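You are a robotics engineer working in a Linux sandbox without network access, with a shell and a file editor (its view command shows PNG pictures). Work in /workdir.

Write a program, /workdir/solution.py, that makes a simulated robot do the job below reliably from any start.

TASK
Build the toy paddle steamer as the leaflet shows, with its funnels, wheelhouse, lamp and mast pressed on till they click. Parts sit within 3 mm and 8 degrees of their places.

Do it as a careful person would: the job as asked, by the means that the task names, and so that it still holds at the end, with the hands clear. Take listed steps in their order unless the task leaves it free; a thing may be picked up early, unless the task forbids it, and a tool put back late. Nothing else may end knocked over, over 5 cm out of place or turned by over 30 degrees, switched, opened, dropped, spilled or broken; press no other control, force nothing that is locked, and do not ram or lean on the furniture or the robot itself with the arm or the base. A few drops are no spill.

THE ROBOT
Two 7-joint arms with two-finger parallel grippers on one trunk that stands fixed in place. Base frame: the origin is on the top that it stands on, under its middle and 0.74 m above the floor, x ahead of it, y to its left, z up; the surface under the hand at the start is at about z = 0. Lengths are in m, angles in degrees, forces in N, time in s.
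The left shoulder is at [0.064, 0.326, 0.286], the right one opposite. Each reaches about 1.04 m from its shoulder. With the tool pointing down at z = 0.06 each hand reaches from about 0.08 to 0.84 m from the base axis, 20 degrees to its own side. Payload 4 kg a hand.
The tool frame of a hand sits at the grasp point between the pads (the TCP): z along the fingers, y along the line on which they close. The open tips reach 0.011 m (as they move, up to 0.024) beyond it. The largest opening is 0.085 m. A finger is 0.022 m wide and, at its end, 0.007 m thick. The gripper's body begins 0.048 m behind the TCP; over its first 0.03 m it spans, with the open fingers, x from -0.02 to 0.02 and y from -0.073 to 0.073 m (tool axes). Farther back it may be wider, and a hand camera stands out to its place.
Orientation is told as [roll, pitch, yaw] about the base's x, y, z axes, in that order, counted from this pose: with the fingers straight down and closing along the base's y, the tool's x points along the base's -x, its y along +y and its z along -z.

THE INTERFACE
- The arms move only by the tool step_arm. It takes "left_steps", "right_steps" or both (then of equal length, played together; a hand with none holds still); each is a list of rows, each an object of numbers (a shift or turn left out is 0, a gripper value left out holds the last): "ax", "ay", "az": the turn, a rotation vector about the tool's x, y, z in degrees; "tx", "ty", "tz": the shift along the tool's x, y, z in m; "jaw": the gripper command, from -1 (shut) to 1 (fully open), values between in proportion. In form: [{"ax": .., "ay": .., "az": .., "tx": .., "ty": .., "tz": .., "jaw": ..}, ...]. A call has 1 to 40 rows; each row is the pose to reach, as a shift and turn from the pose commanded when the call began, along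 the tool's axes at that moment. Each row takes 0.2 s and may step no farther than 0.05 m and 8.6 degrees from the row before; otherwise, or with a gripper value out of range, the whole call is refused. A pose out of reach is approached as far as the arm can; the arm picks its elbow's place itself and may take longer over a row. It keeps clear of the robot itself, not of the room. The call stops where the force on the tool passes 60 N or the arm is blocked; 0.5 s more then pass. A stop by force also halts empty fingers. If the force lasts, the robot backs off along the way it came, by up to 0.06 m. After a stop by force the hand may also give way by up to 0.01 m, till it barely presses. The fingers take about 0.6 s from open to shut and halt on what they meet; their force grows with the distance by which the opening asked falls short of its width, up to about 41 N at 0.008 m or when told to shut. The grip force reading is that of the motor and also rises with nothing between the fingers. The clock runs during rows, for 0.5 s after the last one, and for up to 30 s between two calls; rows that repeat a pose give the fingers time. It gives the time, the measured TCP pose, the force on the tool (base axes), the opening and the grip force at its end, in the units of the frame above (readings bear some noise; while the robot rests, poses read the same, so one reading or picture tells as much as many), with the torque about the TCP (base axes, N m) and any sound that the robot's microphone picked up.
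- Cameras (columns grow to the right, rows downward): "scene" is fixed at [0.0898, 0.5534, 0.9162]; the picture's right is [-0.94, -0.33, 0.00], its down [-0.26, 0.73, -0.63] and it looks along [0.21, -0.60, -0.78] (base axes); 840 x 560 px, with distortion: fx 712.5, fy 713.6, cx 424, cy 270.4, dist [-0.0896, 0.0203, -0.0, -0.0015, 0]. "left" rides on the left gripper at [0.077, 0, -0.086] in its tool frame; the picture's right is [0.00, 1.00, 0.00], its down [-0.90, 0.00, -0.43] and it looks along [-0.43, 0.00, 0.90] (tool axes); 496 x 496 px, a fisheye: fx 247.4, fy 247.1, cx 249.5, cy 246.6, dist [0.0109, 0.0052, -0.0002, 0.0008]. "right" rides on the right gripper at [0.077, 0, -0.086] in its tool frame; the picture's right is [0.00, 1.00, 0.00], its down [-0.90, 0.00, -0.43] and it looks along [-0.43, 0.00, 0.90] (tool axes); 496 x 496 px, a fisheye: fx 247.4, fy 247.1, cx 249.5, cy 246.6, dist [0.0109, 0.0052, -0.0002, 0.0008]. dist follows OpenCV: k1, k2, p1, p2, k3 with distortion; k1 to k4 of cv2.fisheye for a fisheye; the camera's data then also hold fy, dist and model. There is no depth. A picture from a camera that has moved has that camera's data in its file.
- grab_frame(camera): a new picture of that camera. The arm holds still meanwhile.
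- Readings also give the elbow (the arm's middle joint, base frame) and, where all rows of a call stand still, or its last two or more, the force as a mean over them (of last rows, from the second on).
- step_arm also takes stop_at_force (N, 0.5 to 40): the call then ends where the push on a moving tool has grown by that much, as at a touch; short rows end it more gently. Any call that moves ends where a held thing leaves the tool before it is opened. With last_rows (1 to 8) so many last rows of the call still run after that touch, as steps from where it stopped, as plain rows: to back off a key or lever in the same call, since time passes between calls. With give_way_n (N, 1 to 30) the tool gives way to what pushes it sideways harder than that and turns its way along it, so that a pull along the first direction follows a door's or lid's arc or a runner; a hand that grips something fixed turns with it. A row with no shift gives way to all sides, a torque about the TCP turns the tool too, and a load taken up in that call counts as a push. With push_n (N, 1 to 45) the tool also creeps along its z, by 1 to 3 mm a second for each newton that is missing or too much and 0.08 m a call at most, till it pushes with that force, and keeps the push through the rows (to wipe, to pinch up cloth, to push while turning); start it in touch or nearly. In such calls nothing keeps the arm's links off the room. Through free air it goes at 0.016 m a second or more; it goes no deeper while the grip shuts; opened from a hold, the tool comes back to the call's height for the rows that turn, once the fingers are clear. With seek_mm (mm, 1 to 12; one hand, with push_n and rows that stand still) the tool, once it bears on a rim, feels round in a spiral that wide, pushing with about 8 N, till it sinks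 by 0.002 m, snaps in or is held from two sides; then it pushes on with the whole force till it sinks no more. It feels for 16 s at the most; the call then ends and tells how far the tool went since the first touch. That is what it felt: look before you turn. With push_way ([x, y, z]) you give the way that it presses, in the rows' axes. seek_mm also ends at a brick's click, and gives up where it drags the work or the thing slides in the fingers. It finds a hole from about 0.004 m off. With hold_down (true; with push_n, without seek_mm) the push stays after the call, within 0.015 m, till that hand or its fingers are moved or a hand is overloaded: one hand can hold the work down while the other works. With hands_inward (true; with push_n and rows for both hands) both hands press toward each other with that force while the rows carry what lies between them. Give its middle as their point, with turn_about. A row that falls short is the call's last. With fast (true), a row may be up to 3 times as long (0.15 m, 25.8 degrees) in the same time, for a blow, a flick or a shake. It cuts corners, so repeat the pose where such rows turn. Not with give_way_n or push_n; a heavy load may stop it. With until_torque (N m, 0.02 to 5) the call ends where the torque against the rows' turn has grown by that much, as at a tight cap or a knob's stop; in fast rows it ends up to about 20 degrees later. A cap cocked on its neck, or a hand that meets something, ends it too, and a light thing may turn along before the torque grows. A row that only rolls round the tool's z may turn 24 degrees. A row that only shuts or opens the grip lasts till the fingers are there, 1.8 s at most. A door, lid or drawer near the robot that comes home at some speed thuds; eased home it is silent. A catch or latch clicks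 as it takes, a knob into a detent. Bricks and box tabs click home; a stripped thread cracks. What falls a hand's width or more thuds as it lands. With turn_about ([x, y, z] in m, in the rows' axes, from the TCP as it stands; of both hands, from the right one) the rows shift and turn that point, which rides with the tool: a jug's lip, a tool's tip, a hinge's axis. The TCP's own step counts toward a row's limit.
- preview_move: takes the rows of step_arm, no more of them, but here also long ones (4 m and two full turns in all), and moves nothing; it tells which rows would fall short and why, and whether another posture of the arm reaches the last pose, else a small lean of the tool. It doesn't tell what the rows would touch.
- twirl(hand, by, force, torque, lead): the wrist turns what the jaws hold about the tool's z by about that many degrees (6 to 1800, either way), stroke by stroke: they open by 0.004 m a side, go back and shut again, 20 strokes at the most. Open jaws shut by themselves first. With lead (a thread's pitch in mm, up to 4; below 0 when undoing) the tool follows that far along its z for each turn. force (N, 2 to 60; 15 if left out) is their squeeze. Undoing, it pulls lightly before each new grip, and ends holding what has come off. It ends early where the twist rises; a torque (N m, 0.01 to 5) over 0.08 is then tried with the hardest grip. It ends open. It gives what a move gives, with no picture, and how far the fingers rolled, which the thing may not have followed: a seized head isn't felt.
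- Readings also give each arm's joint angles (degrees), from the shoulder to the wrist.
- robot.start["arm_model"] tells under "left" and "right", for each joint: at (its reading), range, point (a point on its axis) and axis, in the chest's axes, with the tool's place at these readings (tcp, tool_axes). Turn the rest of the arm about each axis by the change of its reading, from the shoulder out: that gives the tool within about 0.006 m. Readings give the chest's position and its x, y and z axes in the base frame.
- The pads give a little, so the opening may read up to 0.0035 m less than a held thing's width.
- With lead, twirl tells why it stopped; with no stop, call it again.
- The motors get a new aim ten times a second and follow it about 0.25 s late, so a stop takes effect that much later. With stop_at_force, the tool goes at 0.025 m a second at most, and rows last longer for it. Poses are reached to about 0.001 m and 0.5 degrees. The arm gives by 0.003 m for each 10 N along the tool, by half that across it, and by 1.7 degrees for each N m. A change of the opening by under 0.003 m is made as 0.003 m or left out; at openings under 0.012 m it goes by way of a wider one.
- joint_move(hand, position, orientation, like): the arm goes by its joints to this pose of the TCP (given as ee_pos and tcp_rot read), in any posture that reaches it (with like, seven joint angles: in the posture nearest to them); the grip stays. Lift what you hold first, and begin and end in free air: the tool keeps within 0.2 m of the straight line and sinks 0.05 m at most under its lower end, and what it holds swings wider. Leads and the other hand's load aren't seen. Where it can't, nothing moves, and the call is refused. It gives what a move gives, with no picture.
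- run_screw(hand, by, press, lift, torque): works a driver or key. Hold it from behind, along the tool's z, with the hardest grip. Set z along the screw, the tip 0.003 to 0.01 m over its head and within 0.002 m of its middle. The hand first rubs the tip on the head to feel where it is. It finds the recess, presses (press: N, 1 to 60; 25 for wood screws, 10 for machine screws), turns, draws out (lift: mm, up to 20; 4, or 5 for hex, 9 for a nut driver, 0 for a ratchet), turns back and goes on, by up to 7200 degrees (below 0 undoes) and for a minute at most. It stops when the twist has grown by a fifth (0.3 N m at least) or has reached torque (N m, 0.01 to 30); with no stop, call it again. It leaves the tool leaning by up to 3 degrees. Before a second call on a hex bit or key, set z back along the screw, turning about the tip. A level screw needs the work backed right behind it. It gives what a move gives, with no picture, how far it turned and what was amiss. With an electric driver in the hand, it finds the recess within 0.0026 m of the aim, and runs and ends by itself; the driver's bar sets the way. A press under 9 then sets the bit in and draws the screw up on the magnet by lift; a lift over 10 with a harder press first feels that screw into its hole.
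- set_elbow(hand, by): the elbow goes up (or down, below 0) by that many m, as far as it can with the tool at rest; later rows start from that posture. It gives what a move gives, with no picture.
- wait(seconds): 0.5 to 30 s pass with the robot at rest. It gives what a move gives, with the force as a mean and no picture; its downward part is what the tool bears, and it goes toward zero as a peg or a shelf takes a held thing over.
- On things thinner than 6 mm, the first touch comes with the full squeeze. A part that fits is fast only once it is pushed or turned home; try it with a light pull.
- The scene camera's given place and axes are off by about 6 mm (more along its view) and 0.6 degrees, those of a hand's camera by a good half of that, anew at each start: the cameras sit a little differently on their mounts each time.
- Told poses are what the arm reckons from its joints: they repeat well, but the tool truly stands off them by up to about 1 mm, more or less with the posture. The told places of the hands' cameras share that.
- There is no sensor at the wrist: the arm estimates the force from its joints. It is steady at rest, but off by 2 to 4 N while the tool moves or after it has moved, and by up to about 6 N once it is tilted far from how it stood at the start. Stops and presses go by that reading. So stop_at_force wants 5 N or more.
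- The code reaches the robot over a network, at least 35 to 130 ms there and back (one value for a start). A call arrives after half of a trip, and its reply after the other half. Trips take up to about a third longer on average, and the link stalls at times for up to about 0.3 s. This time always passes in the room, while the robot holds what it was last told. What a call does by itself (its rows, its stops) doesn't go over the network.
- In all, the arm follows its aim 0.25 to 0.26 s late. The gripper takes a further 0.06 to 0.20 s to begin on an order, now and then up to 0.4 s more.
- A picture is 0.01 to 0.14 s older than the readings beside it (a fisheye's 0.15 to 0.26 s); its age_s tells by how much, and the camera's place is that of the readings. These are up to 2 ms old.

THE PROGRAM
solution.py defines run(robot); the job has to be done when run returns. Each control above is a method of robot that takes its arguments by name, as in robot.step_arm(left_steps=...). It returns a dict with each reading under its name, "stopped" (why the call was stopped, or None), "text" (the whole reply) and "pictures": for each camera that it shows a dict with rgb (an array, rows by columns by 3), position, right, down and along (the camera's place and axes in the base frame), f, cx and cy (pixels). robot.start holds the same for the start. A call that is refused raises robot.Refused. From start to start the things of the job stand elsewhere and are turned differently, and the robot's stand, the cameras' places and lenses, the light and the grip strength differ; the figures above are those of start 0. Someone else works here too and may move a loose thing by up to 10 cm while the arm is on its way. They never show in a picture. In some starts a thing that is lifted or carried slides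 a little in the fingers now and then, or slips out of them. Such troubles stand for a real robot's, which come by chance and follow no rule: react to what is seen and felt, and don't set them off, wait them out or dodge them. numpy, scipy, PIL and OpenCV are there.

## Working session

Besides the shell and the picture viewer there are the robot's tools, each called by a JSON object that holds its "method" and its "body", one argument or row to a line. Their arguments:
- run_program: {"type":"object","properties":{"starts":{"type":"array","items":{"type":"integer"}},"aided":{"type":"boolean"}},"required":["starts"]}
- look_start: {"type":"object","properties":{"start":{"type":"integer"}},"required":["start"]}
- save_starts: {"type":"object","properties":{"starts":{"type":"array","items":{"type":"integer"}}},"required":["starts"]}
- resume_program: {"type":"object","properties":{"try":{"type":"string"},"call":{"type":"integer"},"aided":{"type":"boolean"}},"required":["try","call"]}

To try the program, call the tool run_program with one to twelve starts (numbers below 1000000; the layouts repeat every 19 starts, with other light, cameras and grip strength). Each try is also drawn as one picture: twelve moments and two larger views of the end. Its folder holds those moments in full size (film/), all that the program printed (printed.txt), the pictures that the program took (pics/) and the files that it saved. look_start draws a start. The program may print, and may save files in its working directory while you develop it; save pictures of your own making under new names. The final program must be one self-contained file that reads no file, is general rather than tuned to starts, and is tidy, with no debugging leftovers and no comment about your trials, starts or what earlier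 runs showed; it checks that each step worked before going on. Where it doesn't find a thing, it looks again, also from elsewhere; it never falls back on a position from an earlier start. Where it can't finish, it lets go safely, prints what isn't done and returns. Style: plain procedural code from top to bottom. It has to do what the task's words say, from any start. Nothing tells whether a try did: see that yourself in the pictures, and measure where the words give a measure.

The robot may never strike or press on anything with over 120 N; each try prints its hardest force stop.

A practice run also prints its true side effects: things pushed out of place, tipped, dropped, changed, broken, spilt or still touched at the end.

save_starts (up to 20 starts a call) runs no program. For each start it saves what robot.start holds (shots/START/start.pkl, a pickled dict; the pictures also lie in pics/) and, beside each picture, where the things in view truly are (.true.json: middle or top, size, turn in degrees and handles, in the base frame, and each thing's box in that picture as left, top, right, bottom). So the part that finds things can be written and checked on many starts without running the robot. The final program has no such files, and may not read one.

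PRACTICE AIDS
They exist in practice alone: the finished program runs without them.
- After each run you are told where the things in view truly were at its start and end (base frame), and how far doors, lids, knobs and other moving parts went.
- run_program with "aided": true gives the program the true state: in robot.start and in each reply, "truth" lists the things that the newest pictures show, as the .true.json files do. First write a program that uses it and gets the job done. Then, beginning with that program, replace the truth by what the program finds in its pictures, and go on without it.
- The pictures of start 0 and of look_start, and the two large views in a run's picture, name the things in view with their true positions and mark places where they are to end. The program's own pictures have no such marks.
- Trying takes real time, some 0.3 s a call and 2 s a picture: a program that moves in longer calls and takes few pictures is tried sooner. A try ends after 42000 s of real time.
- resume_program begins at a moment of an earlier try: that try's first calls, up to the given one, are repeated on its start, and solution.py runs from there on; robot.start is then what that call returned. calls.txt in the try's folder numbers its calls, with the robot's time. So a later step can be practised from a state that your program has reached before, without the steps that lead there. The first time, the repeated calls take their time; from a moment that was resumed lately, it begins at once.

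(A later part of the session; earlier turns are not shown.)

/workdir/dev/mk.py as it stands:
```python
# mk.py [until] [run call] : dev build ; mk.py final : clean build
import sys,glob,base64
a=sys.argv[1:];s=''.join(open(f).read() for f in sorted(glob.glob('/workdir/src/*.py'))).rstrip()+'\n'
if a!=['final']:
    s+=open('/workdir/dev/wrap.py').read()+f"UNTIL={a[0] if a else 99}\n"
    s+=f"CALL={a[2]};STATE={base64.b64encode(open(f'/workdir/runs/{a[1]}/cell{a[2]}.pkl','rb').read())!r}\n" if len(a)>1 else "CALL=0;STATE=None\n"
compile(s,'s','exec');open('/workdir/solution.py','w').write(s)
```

```bash
cd /workdir; export OMP_NUM_THREADS=1; cat dev/dry.py | head -70; (for l in 6 4; do timeout 280 python dev/dry.py $l 2>&1 | tail -22 | cut -c1-200; done > /tmp/d1.txt &  for l in 8 13; do timeout 280 python dev/dry.py $l 2>&1 | tail -22 | cut -c1-200; done > /tmp/d2.txt; wait); cat /tmp/d1.txt /tmp/d2.txt
```

```text
# dry.py <layouts> : kinematic dry run without pictures
exec(open('/workdir/dev/lib.py').read())
from scipy.spatial import cKDTree
import resource
class Refused(Exception): pass
class Fake:
    Refused=Refused
    def __init__(s):
        s.P={h:tool_at(h,*OVER_BOARD[-1]) if h=='right' else parking(h,0,24) for h in HANDS};s.w={h:OPEN for h in HANDS};s.start=s.read();s.reset()
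    def reset(s): s.arm=s.hand=s.thing=1;s.rows=0;s.bad=0;s.who=''
    def read(s,**k):
        r=dict(stopped=None,**k)
        for h in HANDS:
            j,e,_=posture(h,s.P[h]);r.update({h+'_ee_pos':s.P[h][:3,3],h+'_tcp_rot':Rotation.from_matrix((s.P[h]@DOWN)[:3,:3]).as_euler('xyz',degrees=True),h+'_gripper_width':s.w[h],h+'_joint angles':j,h+'_elbow':e,h+'_wrist_force':[0,0,0]})
        return r
    def wait(s,**k): return s.read()
    set_elbow=wait
    def step_arm(s,**k):
        h='left' if 'left_steps' in k else 'right';P=s.P[h];o=OTHER[h];c=s.cell;fr=sys._getframe(3).f_code.co_name
        tr=cKDTree(apply(s.P[o],hand_points(round(s.w[o],3),10*MM)));held=held_by(c,h)
        oth=[t for t in c['things'] if not among(t,held) and 'halo' not in t];T=cKDTree(cloud_of(oth)) if fr in('travel','park','look_across') else None
        for r in k[h+'_steps']:
            s.P[h]=P@nudge(np.r_[r['tx'],r['ty'],r['tz'],np.radians([r['ax'],r['ay'],r['az']])],0*Z);s.rows+=1
            if 'jaw' in r: s.w[h]=(r['jaw']+1)/2*OPEN+(10*MM if fr=='set_fingers' and sys._getframe(4).f_code.co_name=='take' else 0)
            s.arm=min(s.arm,apart(*(arm_balls(q,s.P[q],s.w[q]) for q in HANDS)));Q=apply(s.P[h],hand_points(round(s.w[h],3),10*MM));s.hand=min(s.hand,tr.query(Q,distance_upper_bound=.1)[0].min())
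            if VERB and apart(*(arm_balls(q,s.P[q],s.w[q]) for q in HANDS))<.01: print('     arms',fr,h,k[h+'_steps'].index(r),s.P[h][:3,3]*1e3,s.P[o][:3,3]*1e3,s.arm)
            j=posture(h,s.P[h])[0];b=bool(j[3]>145 or j[3]<3 or abs(j[5])>117 or abs(j[6])>175);s.bad+=b
            if b and VERB and s.bad%4==1: print('     bad',fr,h,s.P[h][:3,3]*1e3,j.round())
            if T is not None:
                d=T.query(Q,distance_upper_bound=.03)[0].min()
                if d<s.thing: s.thing=d;s.who=fr
                if d<.004 and VERB: print('     near',fr,h,k[h+'_steps'].index(r),len(k[h+'_steps']),d*1e3,Q[T.query(Q)[0].argmin()]*1e3,hand_points(round(s.w[h],3),10*MM)[T.query(Q)[0].argmin()]*1e3)
        return s.read(heard='snap' if fr=='press' else None)
def look(cell,h): return {'told':pose_of(cell,h)@cell['lenses'][h][1]}
def fit(*a,**k): pass
track_boat=check_neighbours=fit
def presence(*a): return 1
def look_closely(*a): return True
def survey_again(*a): OUT.append('SURVEY')
_la,_ps,_sa=look_across,plan_step,start_afresh
def start_afresh(*a): OUT.append('AFRESH');_sa(*a)
def look_across(cell,h,pts,eyes):
    v=_la(cell,h,pts,eyes);m=pts.mean(0);e=v['told'][:3,3];seen=in_sight(dict(cell['lenses'][h][0],hands={q:(pose_of(cell,q),width_of(cell,q)) for q in HANDS}),v['told'],pts,cell['things']).mean()
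    OUT.append(f"obs({seen:.2f},{length(e-m)*100:.0f}cm,{angle(e-m,eyes[0]-m) if eyes else 0:.0f})");return v
def plan_step(cell,t,step):
    p=_ps(cell,t,step);x=(f"{t['kind'][:4]}:{p['hand'][0]}{p['cost']:.1f}({angle(p['pick'][:3,2],-Z):.0f},{angle(p['place'][:3,2],-Z):.0f})"+('' if p['direct'] else f"->{(p['place'][:2,3]*1e3).round()}") if p else 'NONE')
    if OUT[-1:]!=[x]: OUT.append(x)
    return p
_ao,_pf=axle_offset,poise_fingertips
def axle_offset(cell): cell['boat'][1]['matched']=1;_ao(cell);return ANS.pop(0)
def poise_fingertips(cell,t,*a):
    h,p=_pf(cell,t,*a);OUT.append(h and f"{h} {heading(p[:3,0]):.0f} s{strain(h,p):.1f} c{crowding(cell,site_of(cell,t,[t['pose']]),p,0,np.zeros((1,3)),0)[0]:.1f}");return h,p
V=survey_views(0);LENS={v['hand']:(dict(v,rgb=None),inverse(v['hands'][v['hand']][0])@v['told']) for v in V};del V
for s in sys.argv[1:]:
    s,*ONLY=map(int,s.split(':'));VERB=bool(ONLY)
    t0=time.time();R=Fake();cell=R.cell=new_cell(R);old=pickle.load(open(f'/workdir/data/cell{s}.pkl','rb'));cell.update(things=[dict(t,views=[],pose=rest(old,t['kind'],t['pose']) if 'halo' not in t and lean_of(t)<4 else t['pose']) for t in old['things']],board=old['board'],lenses=LENS);cell['boat']={0:the(cell,'hull')};print('==',s);rows=0
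    for step in range(1,18):
        if ONLY and step not in ONLY:
            t=min(loose_parts(cell,[STEPS[step][0]]),key=lambda t:gap(t['pose'],place_of(cell,step))[0]);t['pose']=place_of(cell,step);cell['boat'][step]=t;continue
        OUT=[];R.reset();ok=do_step(cell,step);rows+=R.rows;o=[x for x in OUT if x.startswith('obs')]
        weak=not o or float(o[-1][4:8])<.2 or int(o[-1].split(',')[1][:-2])>31 or not 35<int(o[-1].split(',')[2][:-1])<145
        if VERB or not ok or weak or R.arm<.021 or R.thing<.008 or R.bad or len(OUT)>3: print(' ',step,'' if ok else 'FAIL',*OUT[:12],f"arm{R.arm*1e3:.0f} hand{R.hand*1e3:.0f} thing{R.thing*1e3:.0f}{R.who} bad{R.bad}")
        if not ok: break
    for side in (1,-1):
        OUT=[];R.reset();ANS=[.004*side,0];centre_axle(cell);print('  axle',side,*OUT,f"arm{R.arm*1e3:.0f} hand{R.hand*1e3:.0f} thing{R.thing*1e3:.0f}{R.who} bad{R.bad}")
    print('  rows',rows,'t',round(time.time()-t0),'MB',resource.getrusage(0).ru_maxrss//1024,flush=True)
    p=_ps(cell,t,step);x=(f"{t['kind'][:4]}:{p['hand'][0]}{p['cost']:.1f}({angle(p['pick'][:3,2],-Z):.0f},{angle(p['place'][:3,2],-Z):.0f})"+('' if p['direct'] else f"->{(p['place'][:2,3]*1e3).round()
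  File "/workdir/src/90_building.py", line 12, in plan_step
    plan = plan_move(cell, thing, goals, budget)
  File "/workdir/src/70_planning.py", line 168, in plan_move
    (pick_costs, picks), (place_costs, places) = (
    ^^^^^^^^^^^^^^^^^^^^^^^^^^^^^^^^^^^^^^^^^^
  File "/workdir/src/70_planning.py", line 169, in <genexpr>
    best_ends(cell, site, grasp, ranked, plays, ranked[0][0] + budget - least)
    ~~~~~~~~~^^^^^^^^^^^^^^^^^^^^^^^^^^^^^^^^^^^^^^^^^^^^^^^^^^^^^^^^^^^^^^^^^
  File "/workdir/src/70_planning.py", line 145, in best_ends
    here = (awkward + crowding(cell, site, pose, grasp["width"], grasp["offsets"], play)
                      ~~~~~~~~^^^^^^^^^^^^^^^^^^^^^^^^^^^^^^^^^^^^^^^^^^^^^^^^^^^^^^^^^^
  File "/workdir/src/70_planning.py", line 134, in crowding
    costs += 1.5 * screened(site, pose)
                   ~~~~~~~~^^^^^^^^^^^^
  File "/workdir/src/70_planning.py", line 119, in screened
    eye, line = apply(pose, LENS) + 12 * MM * Z, site["centre"] - apply(pose, LENS)
                ~~~~~^^^^^^^^^^^^
  File "/workdir/src/10_geometry.py", line 38, in apply
    return points @ pose[:3, :3].T + pose[:3, 3]
           ~~~~~~~^~~~~~~~~~~~~~~~
ValueError: matmul: Input operand 0 does not have enough dimensions (has 0, gufunc core with signature (n?,k),(k,m?)->(n?,m?) requires 1)
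    p=_ps(cell,t,step);x=(f"{t['kind'][:4]}:{p['hand'][0]}{p['cost']:.1f}({angle(p['pick'][:3,2],-Z):.0f},{angle(p['place'][:3,2],-Z):.0f})"+('' if p['direct'] else f"->{(p['place'][:2,3]*1e3).round()
  File "/workdir/src/90_building.py", line 12, in plan_step
    plan = plan_move(cell, thing, goals, budget)
  File "/workdir/src/70_planning.py", line 168, in plan_move
    (pick_costs, picks), (place_costs, places) = (
    ^^^^^^^^^^^^^^^^^^^^^^^^^^^^^^^^^^^^^^^^^^
  File "/workdir/src/70_planning.py", line 169, in <genexpr>
    best_ends(cell, site, grasp, ranked, plays, ranked[0][0] + budget - least)
    ~~~~~~~~~^^^^^^^^^^^^^^^^^^^^^^^^^^^^^^^^^^^^^^^^^^^^^^^^^^^^^^^^^^^^^^^^^
  File "/workdir/src/70_planning.py", line 145, in best_ends
    here = (awkward + crowding(cell, site, pose, grasp["width"], grasp["offsets"], play)
                      ~~~~~~~~^^^^^^^^^^^^^^^^^^^^^^^^^^^^^^^^^^^^^^^^^^^^^^^^^^^^^^^^^^
  File "/workdir/src/70_planning.py", line 134, in crowding
    costs += 1.5 * screened(site, pose)
                   ~~~~~~~~^^^^^^^^^^^^
  File "/workdir/src/70_planning.py", line 119, in screened
    eye, line = apply(pose, LENS) + 12 * MM * Z, site["centre"] - apply(pose, LENS)
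                ~~~~~^^^^^^^^^^^^
  File "/workdir/src/10_geometry.py", line 38, in apply
    return points @ pose[:3, :3].T + pose[:3, 3]
           ~~~~~~~^~~~~~~~~~~~~~~~
ValueError: matmul: Input operand 0 does not have enough dimensions (has 0, gufunc core with signature (n?,k),(k,m?)->(n?,m?) requires 1)
    p=_ps(cell,t,step);x=(f"{t['kind'][:4]}:{p['hand'][0]}{p['cost']:.1f}({angle(p['pick'][:3,2],-Z):.0f},{angle(p['place'][:3,2],-Z):.0f})"+('' if p['direct'] else f"->{(p['place'][:2,3]*1e3).round()
  File "/workdir/src/90_building.py", line 12, in plan_step
    plan = plan_move(cell, thing, goals, budget)
  File "/workdir/src/70_planning.py", line 168, in plan_move
    (pick_costs, picks), (place_costs, places) = (
    ^^^^^^^^^^^^^^^^^^^^^^^^^^^^^^^^^^^^^^^^^^
  File "/workdir/src/70_planning.py", line 169, in <genexpr>
    best_ends(cell, site, grasp, ranked, plays, ranked[0][0] + budget - least)
    ~~~~~~~~~^^^^^^^^^^^^^^^^^^^^^^^^^^^^^^^^^^^^^^^^^^^^^^^^^^^^^^^^^^^^^^^^^
  File "/workdir/src/70_planning.py", line 145, in best_ends
    here = (awkward + crowding(cell, site, pose, grasp["width"], grasp["offsets"], play)
                      ~~~~~~~~^^^^^^^^^^^^^^^^^^^^^^^^^^^^^^^^^^^^^^^^^^^^^^^^^^^^^^^^^^
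  File "/workdir/src/70_planning.py", line 134, in crowding
    costs += 1.5 * screened(site, pose)
                   ~~~~~~~~^^^^^^^^^^^^
  File "/workdir/src/70_planning.py", line 119, in screened
    eye, line = apply(pose, LENS) + 12 * MM * Z, site["centre"] - apply(pose, LENS)
                ~~~~~^^^^^^^^^^^^
  File "/workdir/src/10_geometry.py", line 38, in apply
    return points @ pose[:3, :3].T + pose[:3, 3]
           ~~~~~~~^~~~~~~~~~~~~~~~
ValueError: matmul: Input operand 0 does not have enough dimensions (has 0, gufunc core with signature (n?,k),(k,m?)->(n?,m?) requires 1)
    p=_ps(cell,t,step);x=(f"{t['kind'][:4]}:{p['hand'][0]}{p['cost']:.1f}({angle(p['pick'][:3,2],-Z):.0f},{angle(p['place'][:3,2],-Z):.0f})"+('' if p['direct'] else f"->{(p['place'][:2,3]*1e3).round()
  File "/workdir/src/90_building.py", line 12, in plan_step
    plan = plan_move(cell, thing, goals, budget)
  File "/workdir/src/70_planning.py", line 168, in plan_move
    (pick_costs, picks), (place_costs, places) = (
    ^^^^^^^^^^^^^^^^^^^^^^^^^^^^^^^^^^^^^^^^^^
  File "/workdir/src/70_planning.py", line 169, in <genexpr>
    best_ends(cell, site, grasp, ranked, plays, ranked[0][0] + budget - least)
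    ~~~~~~~~~^^^^^^^^^^^^^^^^^^^^^^^^^^^^^^^^^^^^^^^^^^^^^^^^^^^^^^^^^^^^^^^^^
  File "/workdir/src/70_planning.py", line 145, in best_ends
    here = (awkward + crowding(cell, site, pose, grasp["width"], grasp["offsets"], play)
                      ~~~~~~~~^^^^^^^^^^^^^^^^^^^^^^^^^^^^^^^^^^^^^^^^^^^^^^^^^^^^^^^^^^
  File "/workdir/src/70_planning.py", line 134, in crowding
    costs += 1.5 * screened(site, pose)
                   ~~~~~~~~^^^^^^^^^^^^
  File "/workdir/src/70_planning.py", line 119, in screened
    eye, line = apply(pose, LENS) + 12 * MM * Z, site["centre"] - apply(pose, LENS)
                ~~~~~^^^^^^^^^^^^
  File "/workdir/src/10_geometry.py", line 38, in apply
    return points @ pose[:3, :3].T + pose[:3, 3]
           ~~~~~~~^~~~~~~~~~~~~~~~
ValueError: matmul: Input operand 0 does not have enough dimensions (has 0, gufunc core with signature (n?,k),(k,m?)->(n?,m?) requires 1)
```

```bash
cd /workdir; export OMP_NUM_THREADS=1; sed -i 's/LENS/LENSES/g' dev/dry.py; (for l in 6 4; do timeout 280 python dev/dry.py $l 2>&1 | tail -12 | cut -c1-200; done > /tmp/d1.txt &  for l in 8 13; do timeout 280 python dev/dry.py $l 2>&1 | tail -12 | cut -c1-200; done > /tmp/d2.txt; wait); cat /tmp/d1.txt /tmp/d2.txt
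```

```text
== 6
  1  salo:r1.0(15,15)->[ 299. -287.] salo:r0.5(15,15)->[ 299. -287.] axle:l1.5(13,0) axle:l1.0(13,0) obs(0.56,19cm,53) arm38 hand42 thing12travel bad0
  4  uppe:l6.3(15,15) uppe:l5.8(15,15) obs(0.55,24cm,78) arm9 hand79 thing19travel bad0
  9  whee:l1.5(42,15)->[355. 243.] whee:l1.0(42,15)->[355. 243.] whee:r4.8(15,75) whee:r4.3(15,75) obs(0.42,19cm,133) arm41 hand52 thing12travel bad0
  15  barr:r1.2(4,8) barr:r0.7(4,8) obs(0.40,29cm,77) arm39 hand54 thing7travel bad0
  17  flag:r1.5(7,7) flag:r1.0(7,7) obs(0.54,30cm,30) arm56 hand67 thing13travel bad0
  axle 1 obs(0.57,26cm,0) obs(0.35,24cm,56) right 0 s0.4 c1.7 obs(0.55,31cm,0) obs(0.30,19cm,51) arm39 hand51 thing7travel bad0
  axle -1 obs(0.55,31cm,0) obs(0.30,19cm,51) right -180 s0.3 c1.7 obs(0.47,23cm,0) obs(0.20,23cm,56) arm64 hand68 thing11travel bad0
  rows 1915 t 214 MB 152
== 4
  12  lamp:l1.8(15,15)->[371. 261.] lamp:l1.3(15,15)->[371. 261.] lamp:r5.8(22,68) lamp:r5.3(22,68) obs(0.56,15cm,139) arm40 hand57 thing11travel bad0
  15  barr:r1.5(0,0) barr:r1.0(0,0) obs(0.29,25cm,88) arm37 hand59 thing7travel bad0
  axle 1 obs(0.50,24cm,0) obs(0.33,26cm,79) right 0 s0.5 c1.7 obs(0.50,27cm,0) obs(0.30,19cm,53) arm31 hand53 thing7travel bad0
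  axle -1 obs(0.50,27cm,0) obs(0.30,19cm,53) right -180 s0.4 c1.7 obs(0.50,27cm,0) obs(0.30,19cm,53) arm29 hand32 thing11travel bad0
  rows 1707 t 166 MB 153
== 8
  12  lamp:l2.3(17,8)->[359. 264.] lamp:l1.8(17,8)->[359. 264.] lamp:r6.0(22,68) lamp:r5.5(22,68) obs(0.47,18cm,130) arm39 hand51 thing11travel bad0
  15  barr:r1.2(4,8) barr:r0.7(4,8) obs(0.38,29cm,77) arm39 hand55 thing7travel bad0
  axle 1 obs(0.55,23cm,0) obs(0.33,32cm,75) right -0 s0.4 c1.7 obs(0.55,31cm,0) obs(0.30,19cm,51) arm29 hand44 thing7travel bad0
  axle -1 obs(0.55,31cm,0) obs(0.30,19cm,51) right 180 s0.3 c1.7 obs(0.47,23cm,0) obs(0.20,23cm,56) arm64 hand68 thing11travel bad0
  rows 1854 t 226 MB 152
== 13
  1  salo:l1.5(8,8)->[369. 189.] salo:l1.0(8,8)->[369. 189.] axle:l1.5(4,0) axle:l1.0(4,0) obs(0.56,20cm,48) arm67 hand85 thing12travel bad0
  12  lamp:l2.5(30,30)->[357. 199.] lamp:l2.0(30,30)->[357. 199.] lamp:r4.3(15,75) lamp:r3.8(15,75) obs(0.47,18cm,136) arm40 hand51 thing12travel bad0
  15  barr:r1.4(0,0) barr:r0.9(0,0) obs(0.29,25cm,88) arm37 hand60 thing7travel bad0
  axle 1 obs(0.38,25cm,0) obs(0.35,28cm,50) right 0 s0.4 c1.7 obs(0.50,27cm,0) obs(0.30,19cm,53) arm51 hand56 thing7travel bad0
  axle -1 obs(0.50,27cm,0) obs(0.30,19cm,53) right -180 s0.3 c1.7 obs(0.50,27cm,0) obs(0.30,19cm,53) arm29 hand31 thing11travel bad0
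  rows 1956 t 171 MB 152
```

```bash
cd /workdir; python dev/mk.py; echo "DROPS=4" >> solution.py; tail -3 solution.py
```

```text
UNTIL=99
CALL=0;STATE=None
DROPS=4
```

{"method": "run_program", "body": {
  "starts": [128,129,130,131,132,133,134,135,136,137]
}}

```text
start 128: the program ran to its end; ended at 1787 s after 723 calls; force stops 0; side effects: none; picture: runs/022_start128/film.png
truly, at the start (base frame, m): paddle wheel axle middle [0.182, 0.188, 0.033], turned -27.0 degrees; main deck middle [0.455, -0.025, 0.025], turned -90.0 degrees; boat saloon middle [0.25, -0.02, 0.022], turned -90.0 degrees; upper deck middle [0.21, -0.255, 0.018], turned -21.0 degrees; funnel top middle [0.56, 0.254, 0.006], turned 128.0 degrees; funnel top middle [0.413, -0.294, 0.015], turned 44.0 degrees; wheelhouse roof middle [0.284, 0.328, 0.014], turned 145.0 degrees; lifeboat middle [0.254, -0.133, 0.016], turned -119.0 degrees; lifebuoy ring middle [0.286, 0.079, 0.014], turned -52.0 degrees; lifebuoy ring middle [0.32, -0.22, 0.014], turned -90.0 degrees; cargo barrel middle [0.365, -0.39, 0.01], turned -22.0 degrees; boat flag middle [0.233, -0.37, 0.019], turned 85.0 degrees; boat funnel middle [0.392, 0.187, 0.021], turned 122.0 degrees; boat funnel middle [0.441, -0.227, 0.021], turned 160.0 degrees; boat wheelhouse middle [0.419, 0.297, 0.024], turned -144.0 degrees; boat lamp middle [0.21, 0.303, 0.017], turned 1.0 degrees
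truly, at the end (base frame, m): paddle wheel axle middle [0.355, -0.003, 0.041], turned -91.0 degrees; main deck middle [0.354, -0.022, 0.065], turned -89.0 degrees; boat saloon middle [0.355, -0.002, 0.072], turned -89.0 degrees; upper deck middle [0.355, -0.002, 0.094], turned -89.0 degrees; funnel top middle [0.354, 0.018, 0.137], turned 100.0 degrees; funnel top middle [0.354, -0.026, 0.137], turned 82.0 degrees; wheelhouse roof middle [0.356, -0.058, 0.125], turned -159.0 degrees; lifeboat middle [0.354, 0.054, 0.101], turned -90.0 degrees; lifebuoy ring middle [0.353, 0.09, 0.064], turned 10.0 degrees; lifebuoy ring middle [0.353, 0.089, 0.073], turned 86.0 degrees; cargo barrel middle [0.356, -0.1, 0.069], turned -16.0 degrees; boat flag middle [0.356, -0.12, 0.129], turned -92.0 degrees; boat funnel middle [0.354, 0.019, 0.117], turned -30.0 degrees; boat funnel middle [0.355, -0.025, 0.117], turned -165.0 degrees; boat wheelhouse middle [0.356, -0.058, 0.116], turned -89.0 degrees; boat lamp middle [0.356, -0.058, 0.139], turned 29.0 degrees
The steamer is built.

start 129: the program ran to its end; ended at 1711 s after 701 calls; force stops 0; side effects: none; picture: runs/022_start129/film.png
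truly, at the start (base frame, m): paddle wheel axle middle [0.2, 0.23, 0.037], turned -103.0 degrees; main deck middle [0.405, -0.025, 0.025], turned -90.0 degrees; boat saloon middle [0.2, -0.02, 0.022], turned -90.0 degrees; upper deck middle [0.272, -0.298, 0.018], turned 161.0 degrees; funnel top middle [0.386, 0.252, 0.015], turned 4.0 degrees; funnel top middle [0.573, -0.289, 0.006], turned 128.0 degrees; wheelhouse roof middle [0.599, 0.274, 0.005], turned -130.0 degrees; lifeboat middle [0.268, -0.198, 0.016], turned 88.0 degrees; lifebuoy ring middle [0.328, 0.144, 0.014], turned -26.0 degrees; lifebuoy ring middle [0.33, -0.218, 0.014], turned 171.0 degrees; cargo barrel middle [0.178, -0.11, 0.019], turned -146.0 degrees; boat flag middle [0.115, -0.269, 0.01], turned 178.0 degrees; boat funnel middle [0.218, 0.07, 0.021], turned 54.0 degrees; boat funnel middle [0.409, -0.212, 0.021], turned 35.0 degrees; boat wheelhouse middle [0.175, 0.317, 0.024], turned 79.0 degrees; boat lamp middle [0.444, 0.23, 0.017], turned -136.0 degrees
truly, at the end (base frame, m): paddle wheel axle middle [0.304, -0.003, 0.041], turned -90.0 degrees; main deck middle [0.305, -0.022, 0.065], turned -90.0 degrees; boat saloon middle [0.305, -0.003, 0.072], turned -91.0 degrees; upper deck middle [0.304, -0.004, 0.094], turned -90.0 degrees; funnel top middle [0.304, 0.018, 0.137], turned -11.0 degrees; funnel top middle [0.304, -0.025, 0.137], turned 164.0 degrees; wheelhouse roof middle [0.304, -0.06, 0.125], turned 166.0 degrees; lifeboat middle [0.304, 0.051, 0.101], turned 90.0 degrees; lifebuoy ring middle [0.304, 0.088, 0.064], turned -54.0 degrees; lifebuoy ring middle [0.304, 0.088, 0.073], turned 129.0 degrees; cargo barrel middle [0.305, -0.101, 0.069], turned 80.0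 degrees; boat flag middle [0.304, -0.121, 0.129], turned -90.0 degrees; boat funnel middle [0.305, -0.025, 0.117], turned 158.0 degrees; boat funnel middle [0.305, 0.019, 0.117], turned -150.0 degrees; boat wheelhouse middle [0.304, -0.06, 0.116], turned -90.0 degrees; boat lamp middle [0.304, -0.06, 0.139], turned -95.0 degrees
The steamer is built.

start 130: the program ran to its end; ended at 719 s after 280 calls; force stops 0; side effects: none; picture: runs/022_start130/film.png
truly, at the start (base frame, m): paddle wheel axle middle [0.306, 0.208, 0.037], turned 85.0 degrees; main deck middle [0.405, -0.025, 0.025], turned -90.0 degrees; boat saloon middle [0.2, -0.02, 0.022], turned -90.0 degrees; upper deck middle [0.2, -0.275, 0.018], turned -90.0 degrees; funnel top middle [0.227, 0.354, 0.006], turned 170.0 degrees; funnel top middle [0.312, -0.294, 0.015], turned 6.0 degrees; wheelhouse roof middle [0.186, 0.215, 0.014], turned -103.0 degrees; lifeboat middle [0.205, -0.155, 0.016], turned -90.0 degrees; lifebuoy ring middle [0.21, 0.086, 0.014], turned 176.0 degrees; lifebuoy ring middle [0.27, -0.22, 0.014], turned -90.0 degrees; cargo barrel middle [0.096, -0.239, 0.01], turned -71.0 degrees; boat flag middle [0.366, -0.372, 0.019], turned 104.0 degrees; boat funnel middle [0.283, 0.138, 0.021], turned 10.0 degrees; boat funnel middle [0.315, -0.19, 0.021], turned 179.0 degrees; boat wheelhouse middle [0.445, 0.255, 0.024], turned -2.0 degrees; boat lamp middle [0.485, 0.303, 0.008], turned -59.0 degrees
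truly, at the end (base frame, m): paddle wheel axle middle [0.303, -0.004, 0.042], turned 92.0 degrees; main deck middle [0.316, -0.012, 0.068], turned -88.0 degrees; boat saloon middle [0.2, -0.02, 0.022], turned -90.0 degrees; upper deck middle [0.2, -0.275, 0.018], turned -90.0 degrees; funnel top middle [0.227, 0.354, 0.006], turned 170.0 degrees; funnel top middle [0.312, -0.294, 0.015], turned 6.0 degrees; wheelhouse roof middle [0.186, 0.215, 0.014], turned -103.0 degrees; lifeboat middle [0.205, -0.155, 0.016], turned -90.0 degrees; lifebuoy ring middle [0.21, 0.086, 0.014], turned 177.0 degrees; lifebuoy ring middle [0.27, -0.22, 0.014], turned -90.0 degrees; cargo barrel middle [0.096, -0.239, 0.01], turned -71.0 degrees; boat flag middle [0.366, -0.372, 0.019], turned 104.0 degrees; boat funnel middle [0.283, 0.138, 0.021], turned 10.0 degrees; boat funnel middle [0.315, -0.19, 0.021], turned 179.0 degrees; boat wheelhouse middle [0.445, 0.255, 0.024], turned -2.0 degrees; boat lamp middle [0.485, 0.303, 0.008], turned -59.0 degrees
Not done: main deck not fitted, saloon not fitted, upper deck not fitted, funnel not fitted, funnel not fitted, funnel top not fitted, funnel top not fitted, wheelhouse not fitted, roof not fitted, lifeboat not fitted, lamp not fitted, orange ring not fitted, white ring not fitted, barrel not fitted, mast not fitted, flag not fitted, axle not centred

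start 131: the program ran to its end; ended at 2008 s after 712 calls; force stops 0; side effects: none; picture: runs/022_start131/film.png
truly, at the start (base frame, m): paddle wheel axle middle [0.16, 0.212, 0.037], turned -5.0 degrees; main deck middle [0.405, -0.025, 0.025], turned -90.0 degrees; boat saloon middle [0.22, -0.023, 0.022], turned 98.0 degrees; upper deck middle [0.284, -0.321, 0.018], turned -17.0 degrees; funnel top middle [0.547, 0.306, 0.006], turned 164.0 degrees; funnel top middle [0.447, -0.349, 0.015], turned -52.0 degrees; wheelhouse roof middle [0.251, 0.278, 0.014], turned 80.0 degrees; lifeboat middle [0.205, -0.155, 0.016], turned -90.0 degrees; lifebuoy ring middle [0.3, 0.173, 0.014], turned -176.0 degrees; lifebuoy ring middle [0.382, -0.209, 0.014], turned 149.0 degrees; cargo barrel middle [0.498, -0.269, 0.01], turned 52.0 degrees; boat flag middle [0.248, -0.408, 0.01], turned 15.0 degrees; boat funnel middle [0.397, 0.151, 0.021], turned -2.0 degrees; boat funnel middle [0.335, -0.22, 0.032], turned -90.0 degrees; boat wheelhouse middle [0.341, 0.234, 0.024], turned -12.0 degrees; boat lamp middle [0.251, 0.37, 0.008], turned -137.0 degrees
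truly, at the end (base frame, m): paddle wheel axle middle [0.323, -0.012, 0.041], turned -78.0 degrees; main deck middle [0.327, -0.031, 0.065], turned -80.0 degrees; boat saloon middle [0.323, -0.01, 0.072], turned 101.0 degrees; upper deck middle [0.323, -0.01, 0.094], turned -76.0 degrees; funnel top middle [0.318, 0.011, 0.137], turned 147.0 degrees; funnel top middle [0.328, -0.032, 0.137], turned 28.0 degrees; wheelhouse roof middle [0.337, -0.063, 0.125], turned 177.0 degrees; lifeboat middle [0.309, 0.044, 0.101], turned -73.0 degrees; lifebuoy ring middle [0.3, 0.173, 0.014], turned -176.0 degrees; lifebuoy ring middle [0.382, -0.209, 0.014], turned 149.0 degrees; cargo barrel middle [0.498, -0.269, 0.01], turned 52.0 degrees; boat flag middle [0.248, -0.408, 0.01], turned 15.0 degrees; boat funnel middle [0.319, 0.011, 0.117], turned -3.0 degrees; boat funnel middle [0.328, -0.032, 0.117], turned -32.0 degrees; boat wheelhouse middle [0.337, -0.064, 0.116], turned -77.0 degrees; boat lamp middle [0.133, -0.092, 0.008], turned -145.0 degrees
Not done: lamp not fitted, orange ring not fitted, white ring not fitted, barrel not fitted, mast not fitted, flag not fitted

start 132: the program ran to its end; ended at 2148 s after 849 calls; force stops 0; side effects: none; picture: runs/022_start132/film.png
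truly, at the start (base frame, m): paddle wheel axle middle [0.158, 0.209, 0.033], turned -133.0 degrees; main deck middle [0.405, -0.025, 0.025], turned -90.0 degrees; boat saloon middle [0.2, -0.02, 0.022], turned -90.0 degrees; upper deck middle [0.192, -0.343, 0.018], turned 49.0 degrees; funnel top middle [0.447, 0.345, 0.012], turned -40.0 degrees; funnel top middle [0.499, -0.397, 0.006], turned 152.0 degrees; wheelhouse roof middle [0.216, 0.318, 0.014], turned -73.0 degrees; lifeboat middle [0.199, -0.227, 0.016], turned 42.0 degrees; lifebuoy ring middle [0.205, 0.11, 0.014], turned -90.0 degrees; lifebuoy ring middle [0.385, -0.217, 0.014], turned -57.0 degrees; cargo barrel middle [0.373, -0.408, 0.01], turned -9.0 degrees; boat flag middle [0.514, -0.284, 0.01], turned -2.0 degrees; boat funnel middle [0.328, 0.173, 0.021], turned -73.0 degrees; boat funnel middle [0.335, -0.22, 0.032], turned -90.0 degrees; boat wheelhouse middle [0.291, 0.227, 0.024], turned -119.0 degrees; boat lamp middle [0.293, 0.377, 0.008], turned 127.0 degrees
truly, at the end (base frame, m): paddle wheel axle middle [0.306, -0.003, 0.041], turned 90.0 degrees; main deck middle [0.306, -0.023, 0.065], turned -90.0 degrees; boat saloon middle [0.306, -0.003, 0.072], turned -90.0 degrees; upper deck middle [0.306, -0.003, 0.094], turned -90.0 degrees; funnel top middle [0.305, 0.018, 0.137], turned 171.0 degrees; funnel top middle [0.305, -0.026, 0.137], turned -162.0 degrees; wheelhouse roof middle [0.305, -0.059, 0.125], turned -3.0 degrees; lifeboat middle [0.306, 0.052, 0.101], turned 89.0 degrees; lifebuoy ring middle [0.306, 0.089, 0.064], turned -110.0 degrees; lifebuoy ring middle [0.306, 0.089, 0.073], turned 163.0 degrees; cargo barrel middle [0.307, -0.1, 0.069], turned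 126.0 degrees; boat flag middle [0.514, -0.284, 0.01], turned -2.0 degrees; boat funnel middle [0.305, 0.019, 0.117], turned -1.0 degrees; boat funnel middle [0.305, -0.025, 0.117], turned -46.0 degrees; boat wheelhouse middle [0.306, -0.059, 0.116], turned -90.0 degrees; boat lamp middle [0.306, -0.059, 0.139], turned 93.0 degrees
Not done: mast not fitted, flag not fitted

start 133: the program ran to its end; ended at 858 s after 316 calls; force stops 0; side effects: none; picture: runs/022_start133/film.png
truly, at the start (base frame, m): paddle wheel axle middle [0.271, 0.216, 0.037], turned 93.0 degrees; main deck middle [0.455, -0.025, 0.025], turned -90.0 degrees; boat saloon middle [0.25, -0.02, 0.022], turned -90.0 degrees; upper deck middle [0.231, -0.327, 0.018], turned 115.0 degrees; funnel top middle [0.465, 0.363, 0.006], turned 30.0 degrees; funnel top middle [0.383, -0.247, 0.015], turned -78.0 degrees; wheelhouse roof middle [0.219, 0.289, 0.014], turned -124.0 degrees; lifeboat middle [0.269, -0.144, 0.016], turned 53.0 degrees; lifebuoy ring middle [0.284, 0.103, 0.014], turned 102.0 degrees; lifebuoy ring middle [0.328, -0.199, 0.014], turned -55.0 degrees; cargo barrel middle [0.384, -0.379, 0.019], turned 125.0 degrees; boat flag middle [0.313, -0.328, 0.019], turned -86.0 degrees; boat funnel middle [0.41, 0.18, 0.021], turned -31.0 degrees; boat funnel middle [0.415, -0.199, 0.021], turned 114.0 degrees; boat wheelhouse middle [0.434, 0.238, 0.024], turned -168.0 degrees; boat lamp middle [0.491, 0.138, 0.017], turned 159.0 degrees
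truly, at the end (base frame, m): paddle wheel axle middle [0.354, -0.003, 0.041], turned -90.0 degrees; main deck middle [0.355, -0.023, 0.065], turned -89.0 degrees; boat saloon middle [0.354, -0.003, 0.072], turned -90.0 degrees; upper deck middle [0.341, -0.226, 0.031], turned -171.0 degrees; funnel top middle [0.465, 0.363, 0.006], turned 30.0 degrees; funnel top middle [0.383, -0.247, 0.015], turned -78.0 degrees; wheelhouse roof middle [0.219, 0.289, 0.014], turned -124.0 degrees; lifeboat middle [0.269, -0.144, 0.016], turned 54.0 degrees; lifebuoy ring middle [0.284, 0.103, 0.014], turned 102.0 degrees; lifebuoy ring middle [0.328, -0.199, 0.014], turned -55.0 degrees; cargo barrel middle [0.384, -0.379, 0.019], turned 125.0 degrees; boat flag middle [0.313, -0.328, 0.019], turned -86.0 degrees; boat funnel middle [0.41, 0.18, 0.021], turned -31.0 degrees; boat funnel middle [0.411, -0.199, 0.021], turned 117.0 degrees; boat wheelhouse middle [0.434, 0.238, 0.024], turned -167.0 degrees; boat lamp middle [0.492, 0.14, 0.017], turned 68.0 degrees
Not done: upper deck not fitted, funnel not fitted, funnel not fitted, funnel top not fitted, funnel top not fitted, wheelhouse not fitted, roof not fitted, lifeboat not fitted, lamp not fitted, orange ring not fitted, white ring not fitted, barrel not fitted, mast not fitted, flag not fitted

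start 134: the program ran to its end; ended at 2283 s after 1139 calls; force stops 0; side effects: none; picture: runs/022_start134/film.png
truly, at the start (base frame, m): paddle wheel axle middle [0.29, 0.221, 0.037], turned 81.0 degrees; main deck middle [0.455, -0.025, 0.025], turned -90.0 degrees; boat saloon middle [0.25, -0.02, 0.022], turned -90.0 degrees; upper deck middle [0.209, -0.366, 0.018], turned 17.0 degrees; funnel top middle [0.351, 0.347, 0.012], turned 33.0 degrees; funnel top middle [0.14, -0.243, 0.006], turned -123.0 degrees; wheelhouse roof middle [0.212, 0.304, 0.014], turned -76.0 degrees; lifeboat middle [0.255, -0.155, 0.016], turned -90.0 degrees; lifebuoy ring middle [0.246, -0.113, 0.014], turned 24.0 degrees; lifebuoy ring middle [0.43, -0.227, 0.014], turned 161.0 degrees; cargo barrel middle [0.579, -0.299, 0.01], turned 160.0 degrees; boat flag middle [0.495, -0.338, 0.019], turned -63.0 degrees; boat funnel middle [0.462, 0.143, 0.021], turned -63.0 degrees; boat funnel middle [0.385, -0.22, 0.032], turned -90.0 degrees; boat wheelhouse middle [0.384, 0.203, 0.024], turned 99.0 degrees; boat lamp middle [0.448, 0.363, 0.008], turned 23.0 degrees
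truly, at the end (base frame, m): paddle wheel axle middle [0.357, -0.005, 0.041], turned -90.0 degrees; main deck middle [0.357, -0.023, 0.065], turned -89.0 degrees; boat saloon middle [0.357, -0.003, 0.072], turned -89.0 degrees; upper deck middle [0.357, -0.003, 0.094], turned 90.0 degrees; funnel top middle [0.351, 0.348, 0.012], turned 32.0 degrees; funnel top middle [0.14, -0.243, 0.006], turned -123.0 degrees; wheelhouse roof middle [0.212, 0.304, 0.014], turned -76.0 degrees; lifeboat middle [0.255, -0.155, 0.016], turned -90.0 degrees; lifebuoy ring middle [0.246, -0.113, 0.014], turned 24.0 degrees; lifebuoy ring middle [0.43, -0.227, 0.014], turned 161.0 degrees; cargo barrel middle [0.579, -0.299, 0.01], turned 160.0 degrees; boat flag middle [0.496, -0.338, 0.019], turned -63.0 degrees; boat funnel middle [0.462, 0.143, 0.021], turned -63.0 degrees; boat funnel middle [0.385, -0.22, 0.032], turned -90.0 degrees; boat wheelhouse middle [0.329, 0.228, 0.024], turned 97.0 degrees; boat lamp middle [0.448, 0.363, 0.008], turned 23.0 degrees
Not done: upper deck not fitted, funnel not fitted, funnel not fitted, funnel top not fitted, funnel top not fitted, wheelhouse not fitted, roof not fitted, lifeboat not fitted, lamp not fitted, orange ring not fitted, white ring not fitted, barrel not fitted, mast not fitted, flag not fitted

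start 135: the program ran to its end; ended at 1686 s after 709 calls; force stops 0; side effects: none; picture: runs/022_start135/film.png
truly, at the start (base frame, m): paddle wheel axle middle [0.287, 0.212, 0.037], turned 105.0 degrees; main deck middle [0.405, -0.025, 0.025], turned -90.0 degrees; boat saloon middle [0.2, -0.02, 0.022], turned -90.0 degrees; upper deck middle [0.196, -0.345, 0.018], turned -145.0 degrees; funnel top middle [0.562, 0.345, 0.006], turned 47.0 degrees; funnel top middle [0.31, -0.384, 0.013], turned -7.0 degrees; wheelhouse roof middle [0.471, 0.298, 0.009], turned 73.0 degrees; lifeboat middle [0.226, -0.137, 0.016], turned -104.0 degrees; lifebuoy ring middle [0.205, 0.11, 0.014], turned -90.0 degrees; lifebuoy ring middle [0.296, -0.195, 0.014], turned -82.0 degrees; cargo barrel middle [0.498, -0.26, 0.01], turned -113.0 degrees; boat flag middle [0.171, -0.199, 0.019], turned -72.0 degrees; boat funnel middle [0.379, 0.169, 0.021], turned -159.0 degrees; boat funnel middle [0.387, -0.205, 0.021], turned -78.0 degrees; boat wheelhouse middle [0.391, 0.248, 0.024], turned -141.0 degrees; boat lamp middle [0.265, 0.318, 0.017], turned 155.0 degrees
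truly, at the end (base frame, m): paddle wheel axle middle [0.304, -0.005, 0.041], turned 89.0 degrees; main deck middle [0.304, -0.024, 0.065], turned -90.0 degrees; boat saloon middle [0.304, -0.005, 0.072], turned -90.0 degrees; upper deck middle [0.304, -0.005, 0.094], turned -90.0 degrees; funnel top middle [0.304, 0.017, 0.137], turned 7.0 degrees; funnel top middle [0.304, -0.027, 0.137], turned 135.0 degrees; wheelhouse roof middle [0.304, -0.06, 0.125], turned 0.0 degrees; lifeboat middle [0.303, 0.051, 0.101], turned 90.0 degrees; lifebuoy ring middle [0.303, 0.087, 0.064], turned -118.0 degrees; lifebuoy ring middle [0.303, 0.087, 0.073], turned 92.0 degrees; cargo barrel middle [0.305, -0.102, 0.069], turned -98.0 degrees; boat flag middle [0.305, -0.122, 0.129], turned -89.0 degrees; boat funnel middle [0.304, -0.026, 0.117], turned -60.0 degrees; boat funnel middle [0.304, 0.018, 0.117], turned -164.0 degrees; boat wheelhouse middle [0.304, -0.061, 0.116], turned -89.0 degrees; boat lamp middle [0.304, -0.061, 0.139], turned -64.0 degrees
The steamer is built.

start 136: the program ran to its end; ended at 1620 s after 647 calls; force stops 0; side effects: none; picture: runs/022_start136/film.png
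truly, at the start (base frame, m): paddle wheel axle middle [0.182, 0.216, 0.033], turned -59.0 degrees; main deck middle [0.455, -0.025, 0.025], turned -90.0 degrees; boat saloon middle [0.25, -0.02, 0.022], turned -90.0 degrees; upper deck middle [0.259, -0.33, 0.018], turned 158.0 degrees; funnel top middle [0.362, 0.328, 0.015], turned 148.0 degrees; funnel top middle [0.24, -0.245, 0.015], turned -141.0 degrees; wheelhouse roof middle [0.398, 0.205, 0.014], turned -31.0 degrees; lifeboat middle [0.255, -0.155, 0.016], turned -90.0 degrees; lifebuoy ring middle [0.284, 0.161, 0.014], turned 27.0 degrees; lifebuoy ring middle [0.39, -0.212, 0.014], turned 73.0 degrees; cargo barrel middle [0.489, -0.368, 0.019], turned 70.0 degrees; boat flag middle [0.574, -0.349, 0.01], turned -119.0 degrees; boat funnel middle [0.454, 0.144, 0.021], turned -150.0 degrees; boat funnel middle [0.253, -0.117, 0.021], turned 1.0 degrees; boat wheelhouse middle [0.59, 0.245, 0.015], turned -16.0 degrees; boat lamp middle [0.497, 0.285, 0.017], turned 132.0 degrees
truly, at the end (base frame, m): paddle wheel axle middle [0.355, -0.005, 0.041], turned -91.0 degrees; main deck middle [0.356, -0.024, 0.065], turned -90.0 degrees; boat saloon middle [0.356, -0.004, 0.072], turned -89.0 degrees; upper deck middle [0.356, -0.004, 0.094], turned -89.0 degrees; funnel top middle [0.356, 0.018, 0.137], turned 92.0 degrees; funnel top middle [0.357, -0.026, 0.137], turned -59.0 degrees; wheelhouse roof middle [0.358, -0.059, 0.125], turned 61.0 degrees; lifeboat middle [0.356, 0.053, 0.101], turned -89.0 degrees; lifebuoy ring middle [0.356, 0.088, 0.064], turned -11.0 degrees; lifebuoy ring middle [0.356, 0.088, 0.073], turned -105.0 degrees; cargo barrel middle [0.357, -0.102, 0.069], turned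 -27.0 degrees; boat flag middle [0.356, -0.122, 0.129], turned -89.0 degrees; boat funnel middle [0.356, -0.027, 0.117], turned 91.0 degrees; boat funnel middle [0.355, 0.017, 0.117], turned -143.0 degrees; boat wheelhouse middle [0.357, -0.06, 0.116], turned -88.0 degrees; boat lamp middle [0.357, -0.06, 0.139], turned 90.0 degrees
The steamer is built.

start 137: the program ran to its end; ended at 1707 s after 701 calls; force stops 0; side effects: none; picture: runs/022_start137/film.png
truly, at the start (base frame, m): paddle wheel axle middle [0.109, 0.199, 0.028], turned -162.0 degrees; main deck middle [0.455, -0.025, 0.025], turned -90.0 degrees; boat saloon middle [0.25, -0.02, 0.022], turned -90.0 degrees; upper deck middle [0.226, -0.318, 0.018], turned -3.0 degrees; funnel top middle [0.385, 0.197, 0.015], turned 26.0 degrees; funnel top middle [0.503, -0.29, 0.015], turned -106.0 degrees; wheelhouse roof middle [0.226, 0.339, 0.014], turned -20.0 degrees; lifeboat middle [0.255, -0.155, 0.016], turned -90.0 degrees; lifebuoy ring middle [0.293, 0.173, 0.014], turned 112.0 degrees; lifebuoy ring middle [0.32, -0.22, 0.014], turned -90.0 degrees; cargo barrel middle [0.545, -0.364, 0.01], turned -114.0 degrees; boat flag middle [0.162, -0.237, 0.01], turned 27.0 degrees; boat funnel middle [0.413, 0.15, 0.021], turned -144.0 degrees; boat funnel middle [0.425, -0.181, 0.021], turned -163.0 degrees; boat wheelhouse middle [0.342, 0.311, 0.024], turned -155.0 degrees; boat lamp middle [0.556, 0.267, 0.008], turned -18.0 degrees
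truly, at the end (base frame, m): paddle wheel axle middle [0.356, -0.003, 0.041], turned 86.0 degrees; main deck middle [0.356, -0.022, 0.065], turned -93.0 degrees; boat saloon middle [0.357, -0.002, 0.072], turned -93.0 degrees; upper deck middle [0.356, -0.003, 0.094], turned -93.0 degrees; funnel top middle [0.358, 0.019, 0.137], turned 7.0 degrees; funnel top middle [0.356, -0.024, 0.137], turned -64.0 degrees; wheelhouse roof middle [0.353, -0.058, 0.125], turned 73.0 degrees; lifeboat middle [0.359, 0.053, 0.101], turned -93.0 degrees; lifebuoy ring middle [0.361, 0.089, 0.064], turned 53.0 degrees; lifebuoy ring middle [0.361, 0.089, 0.073], turned -127.0 degrees; cargo barrel middle [0.352, -0.099, 0.069], turned -159.0 degrees; boat flag middle [0.351, -0.12, 0.129], turned -93.0 degrees; boat funnel middle [0.358, 0.019, 0.117], turned -33.0 degrees; boat funnel middle [0.356, -0.024, 0.117], turned -168.0 degrees; boat wheelhouse middle [0.354, -0.058, 0.116], turned -92.0 degrees; boat lamp middle [0.354, -0.058, 0.139], turned -80.0 degrees
The steamer is built.
```

```bash
cd /workdir; f(){ awk "/STEP $2 /,0" runs/022_start$1/log.txt | grep -v " press \|travel\|park\|raise_elbow\|look_across\|set_fingers\| rise " | sed 's/[0-9]*s\/[0-9]* //; s/ el[0-9]*//' | cut -c1-170 | head -$3; }; echo == 130; f 130 2 36; echo == 133; f 133 4 40
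```

```text
== 130
STEP 2 main deck call 63 MB 240
  plan main deck (4.27, 'right', 0.006, 0, 0) 4.7s
  close 68 True 1.1 [405.  -24.2  25. ] moved [0.1 0.6 0. ] [-0.  0. -0.]
  plan main deck (3.77, 'right', 0.006, 0, 0) 3.0s
    69 r take 2 [405.3 -55.8  75.8] F [-0.  2.  1.] w69.9
    70 r take 9 [405.5 -55.6  31. ] F [1. 2. 1.] w69.9
  !DROP main deck [343.7 -21.1 196.7]
  !forget main deck
  !survey_again
  !forget mast
  found 23s mast 0.65 [ 405 -280   50] 0
  !survey_again
  !forget mast
  found 25s mast 0.73 [ 405 -280   50] 0
  !survey_again
  !forget mast
  found 43s mast 0.70 [ 405 -280   50] 0
  !survey_again
  !forget mast
  found 71s mast 0.74 [ 405 -280   50] 0
STEP 0 hull call 228 MB 270
  axle offset 4.0 234
    237 r centre_axle 8 [376.9  -3.7  60.6] F [1. 2. 0.] w0.0
    238 r centre_axle 1 [384.8  -3.3  60.3] F [ 1.  2. -0.] w0.0
  axle offset -2.9 245
    248 r centre_axle 7 [237.   -4.6  60.8] F [-1.  1.  1.] w0.0
    249 r centre_axle 1 [229.8  -4.7  60.7] F [ 2.  0. -1.] w0.0
  axle offset 4.3 256
    259 r centre_axle 8 [374.   -2.6  60.6] F [2. 1. 1.] w0.0
    260 r centre_axle 1 [382.4  -2.6  60.4] F [1. 1. 0.] w0.0
  axle offset -1.5 267
    270 r centre_axle 8 [232.3  -6.9  60.7] F [-2.  1.  1.] w0.0
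    271 r centre_axle 1 [225.7  -7.3  60.4] F [ 0.  1. -0.] w0.0
  axle offset 4.3 278
== 133
STEP 4 upper deck call 130 MB 266
  plan upper deck (6.12, 'right', 0.006, 15, 15) 1.5s
  close 134 True 1.1 [ 231.  -326.5   17.9] moved [ 0.2 -0.5 -0. ] [-0. -0. -0.]
  plan upper deck (5.63, 'right', 0.006, 15, 15) 0.9s
    135 r take 2 [ 252.4 -373.    61.4] F [-0.  1.  2.] w66.0
    136 r take 6 [ 252.2 -372.3   32.8] F [-0. -1.  2.] w66.0
  !DROP upper deck [ 331.1 -225.8  110.4]
  !forget upper deck
  !survey_again
  !forget funnel
  !forget white ring
  !forget funnel top
  !forget mast
  found 111s upper deck 0.91 [ 342 -226   22] 170; funnel 0.90 [ 410 -199   21] 90; funnel top 0.56 [465 363  17] 172; mast 0.64 [ 455 -280   50] 0
  plan upper deck None 0.4s
  plan upper deck None 1.5s
  plan upper deck None 0.6s
  plan upper deck None 1.4s
  close 184 True 1.12 [ 342.2 -226.1   23.1] moved [ 0.3  0.1 -0.7] [ 0.3 -0.2  0.2]
  plan upper deck None 0.5s
  plan upper deck None 1.3s
  plan upper deck None 0.4s
  plan upper deck None 1.4s
  !forget upper deck
  !survey_again
  !forget funnel top
  !forget funnel
  !forget mast
  found 150s upper deck 0.60 [ 342 -230   17] 178; funnel 0.63 [ 410 -200   21] 90; funnel top 0.51 [464 360  22] 169; mast 0.74 [ 455 -280   50] 0
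  plan upper deck None 0.5s
  plan upper deck None 1.4s
  plan upper deck None 0.4s
  plan upper deck None 1.2s
  close 225 True 0.7 [ 345.2 -225.6   22.8] moved [-2.4  3.5 -6.1] [-2.5 -7.9 -6. ]
  plan upper deck None 0.4s
  plan upper deck None 1.1s
  plan upper deck None 0.4s
  plan upper deck None 1.5s
  !forget upper deck
  !survey_again
```

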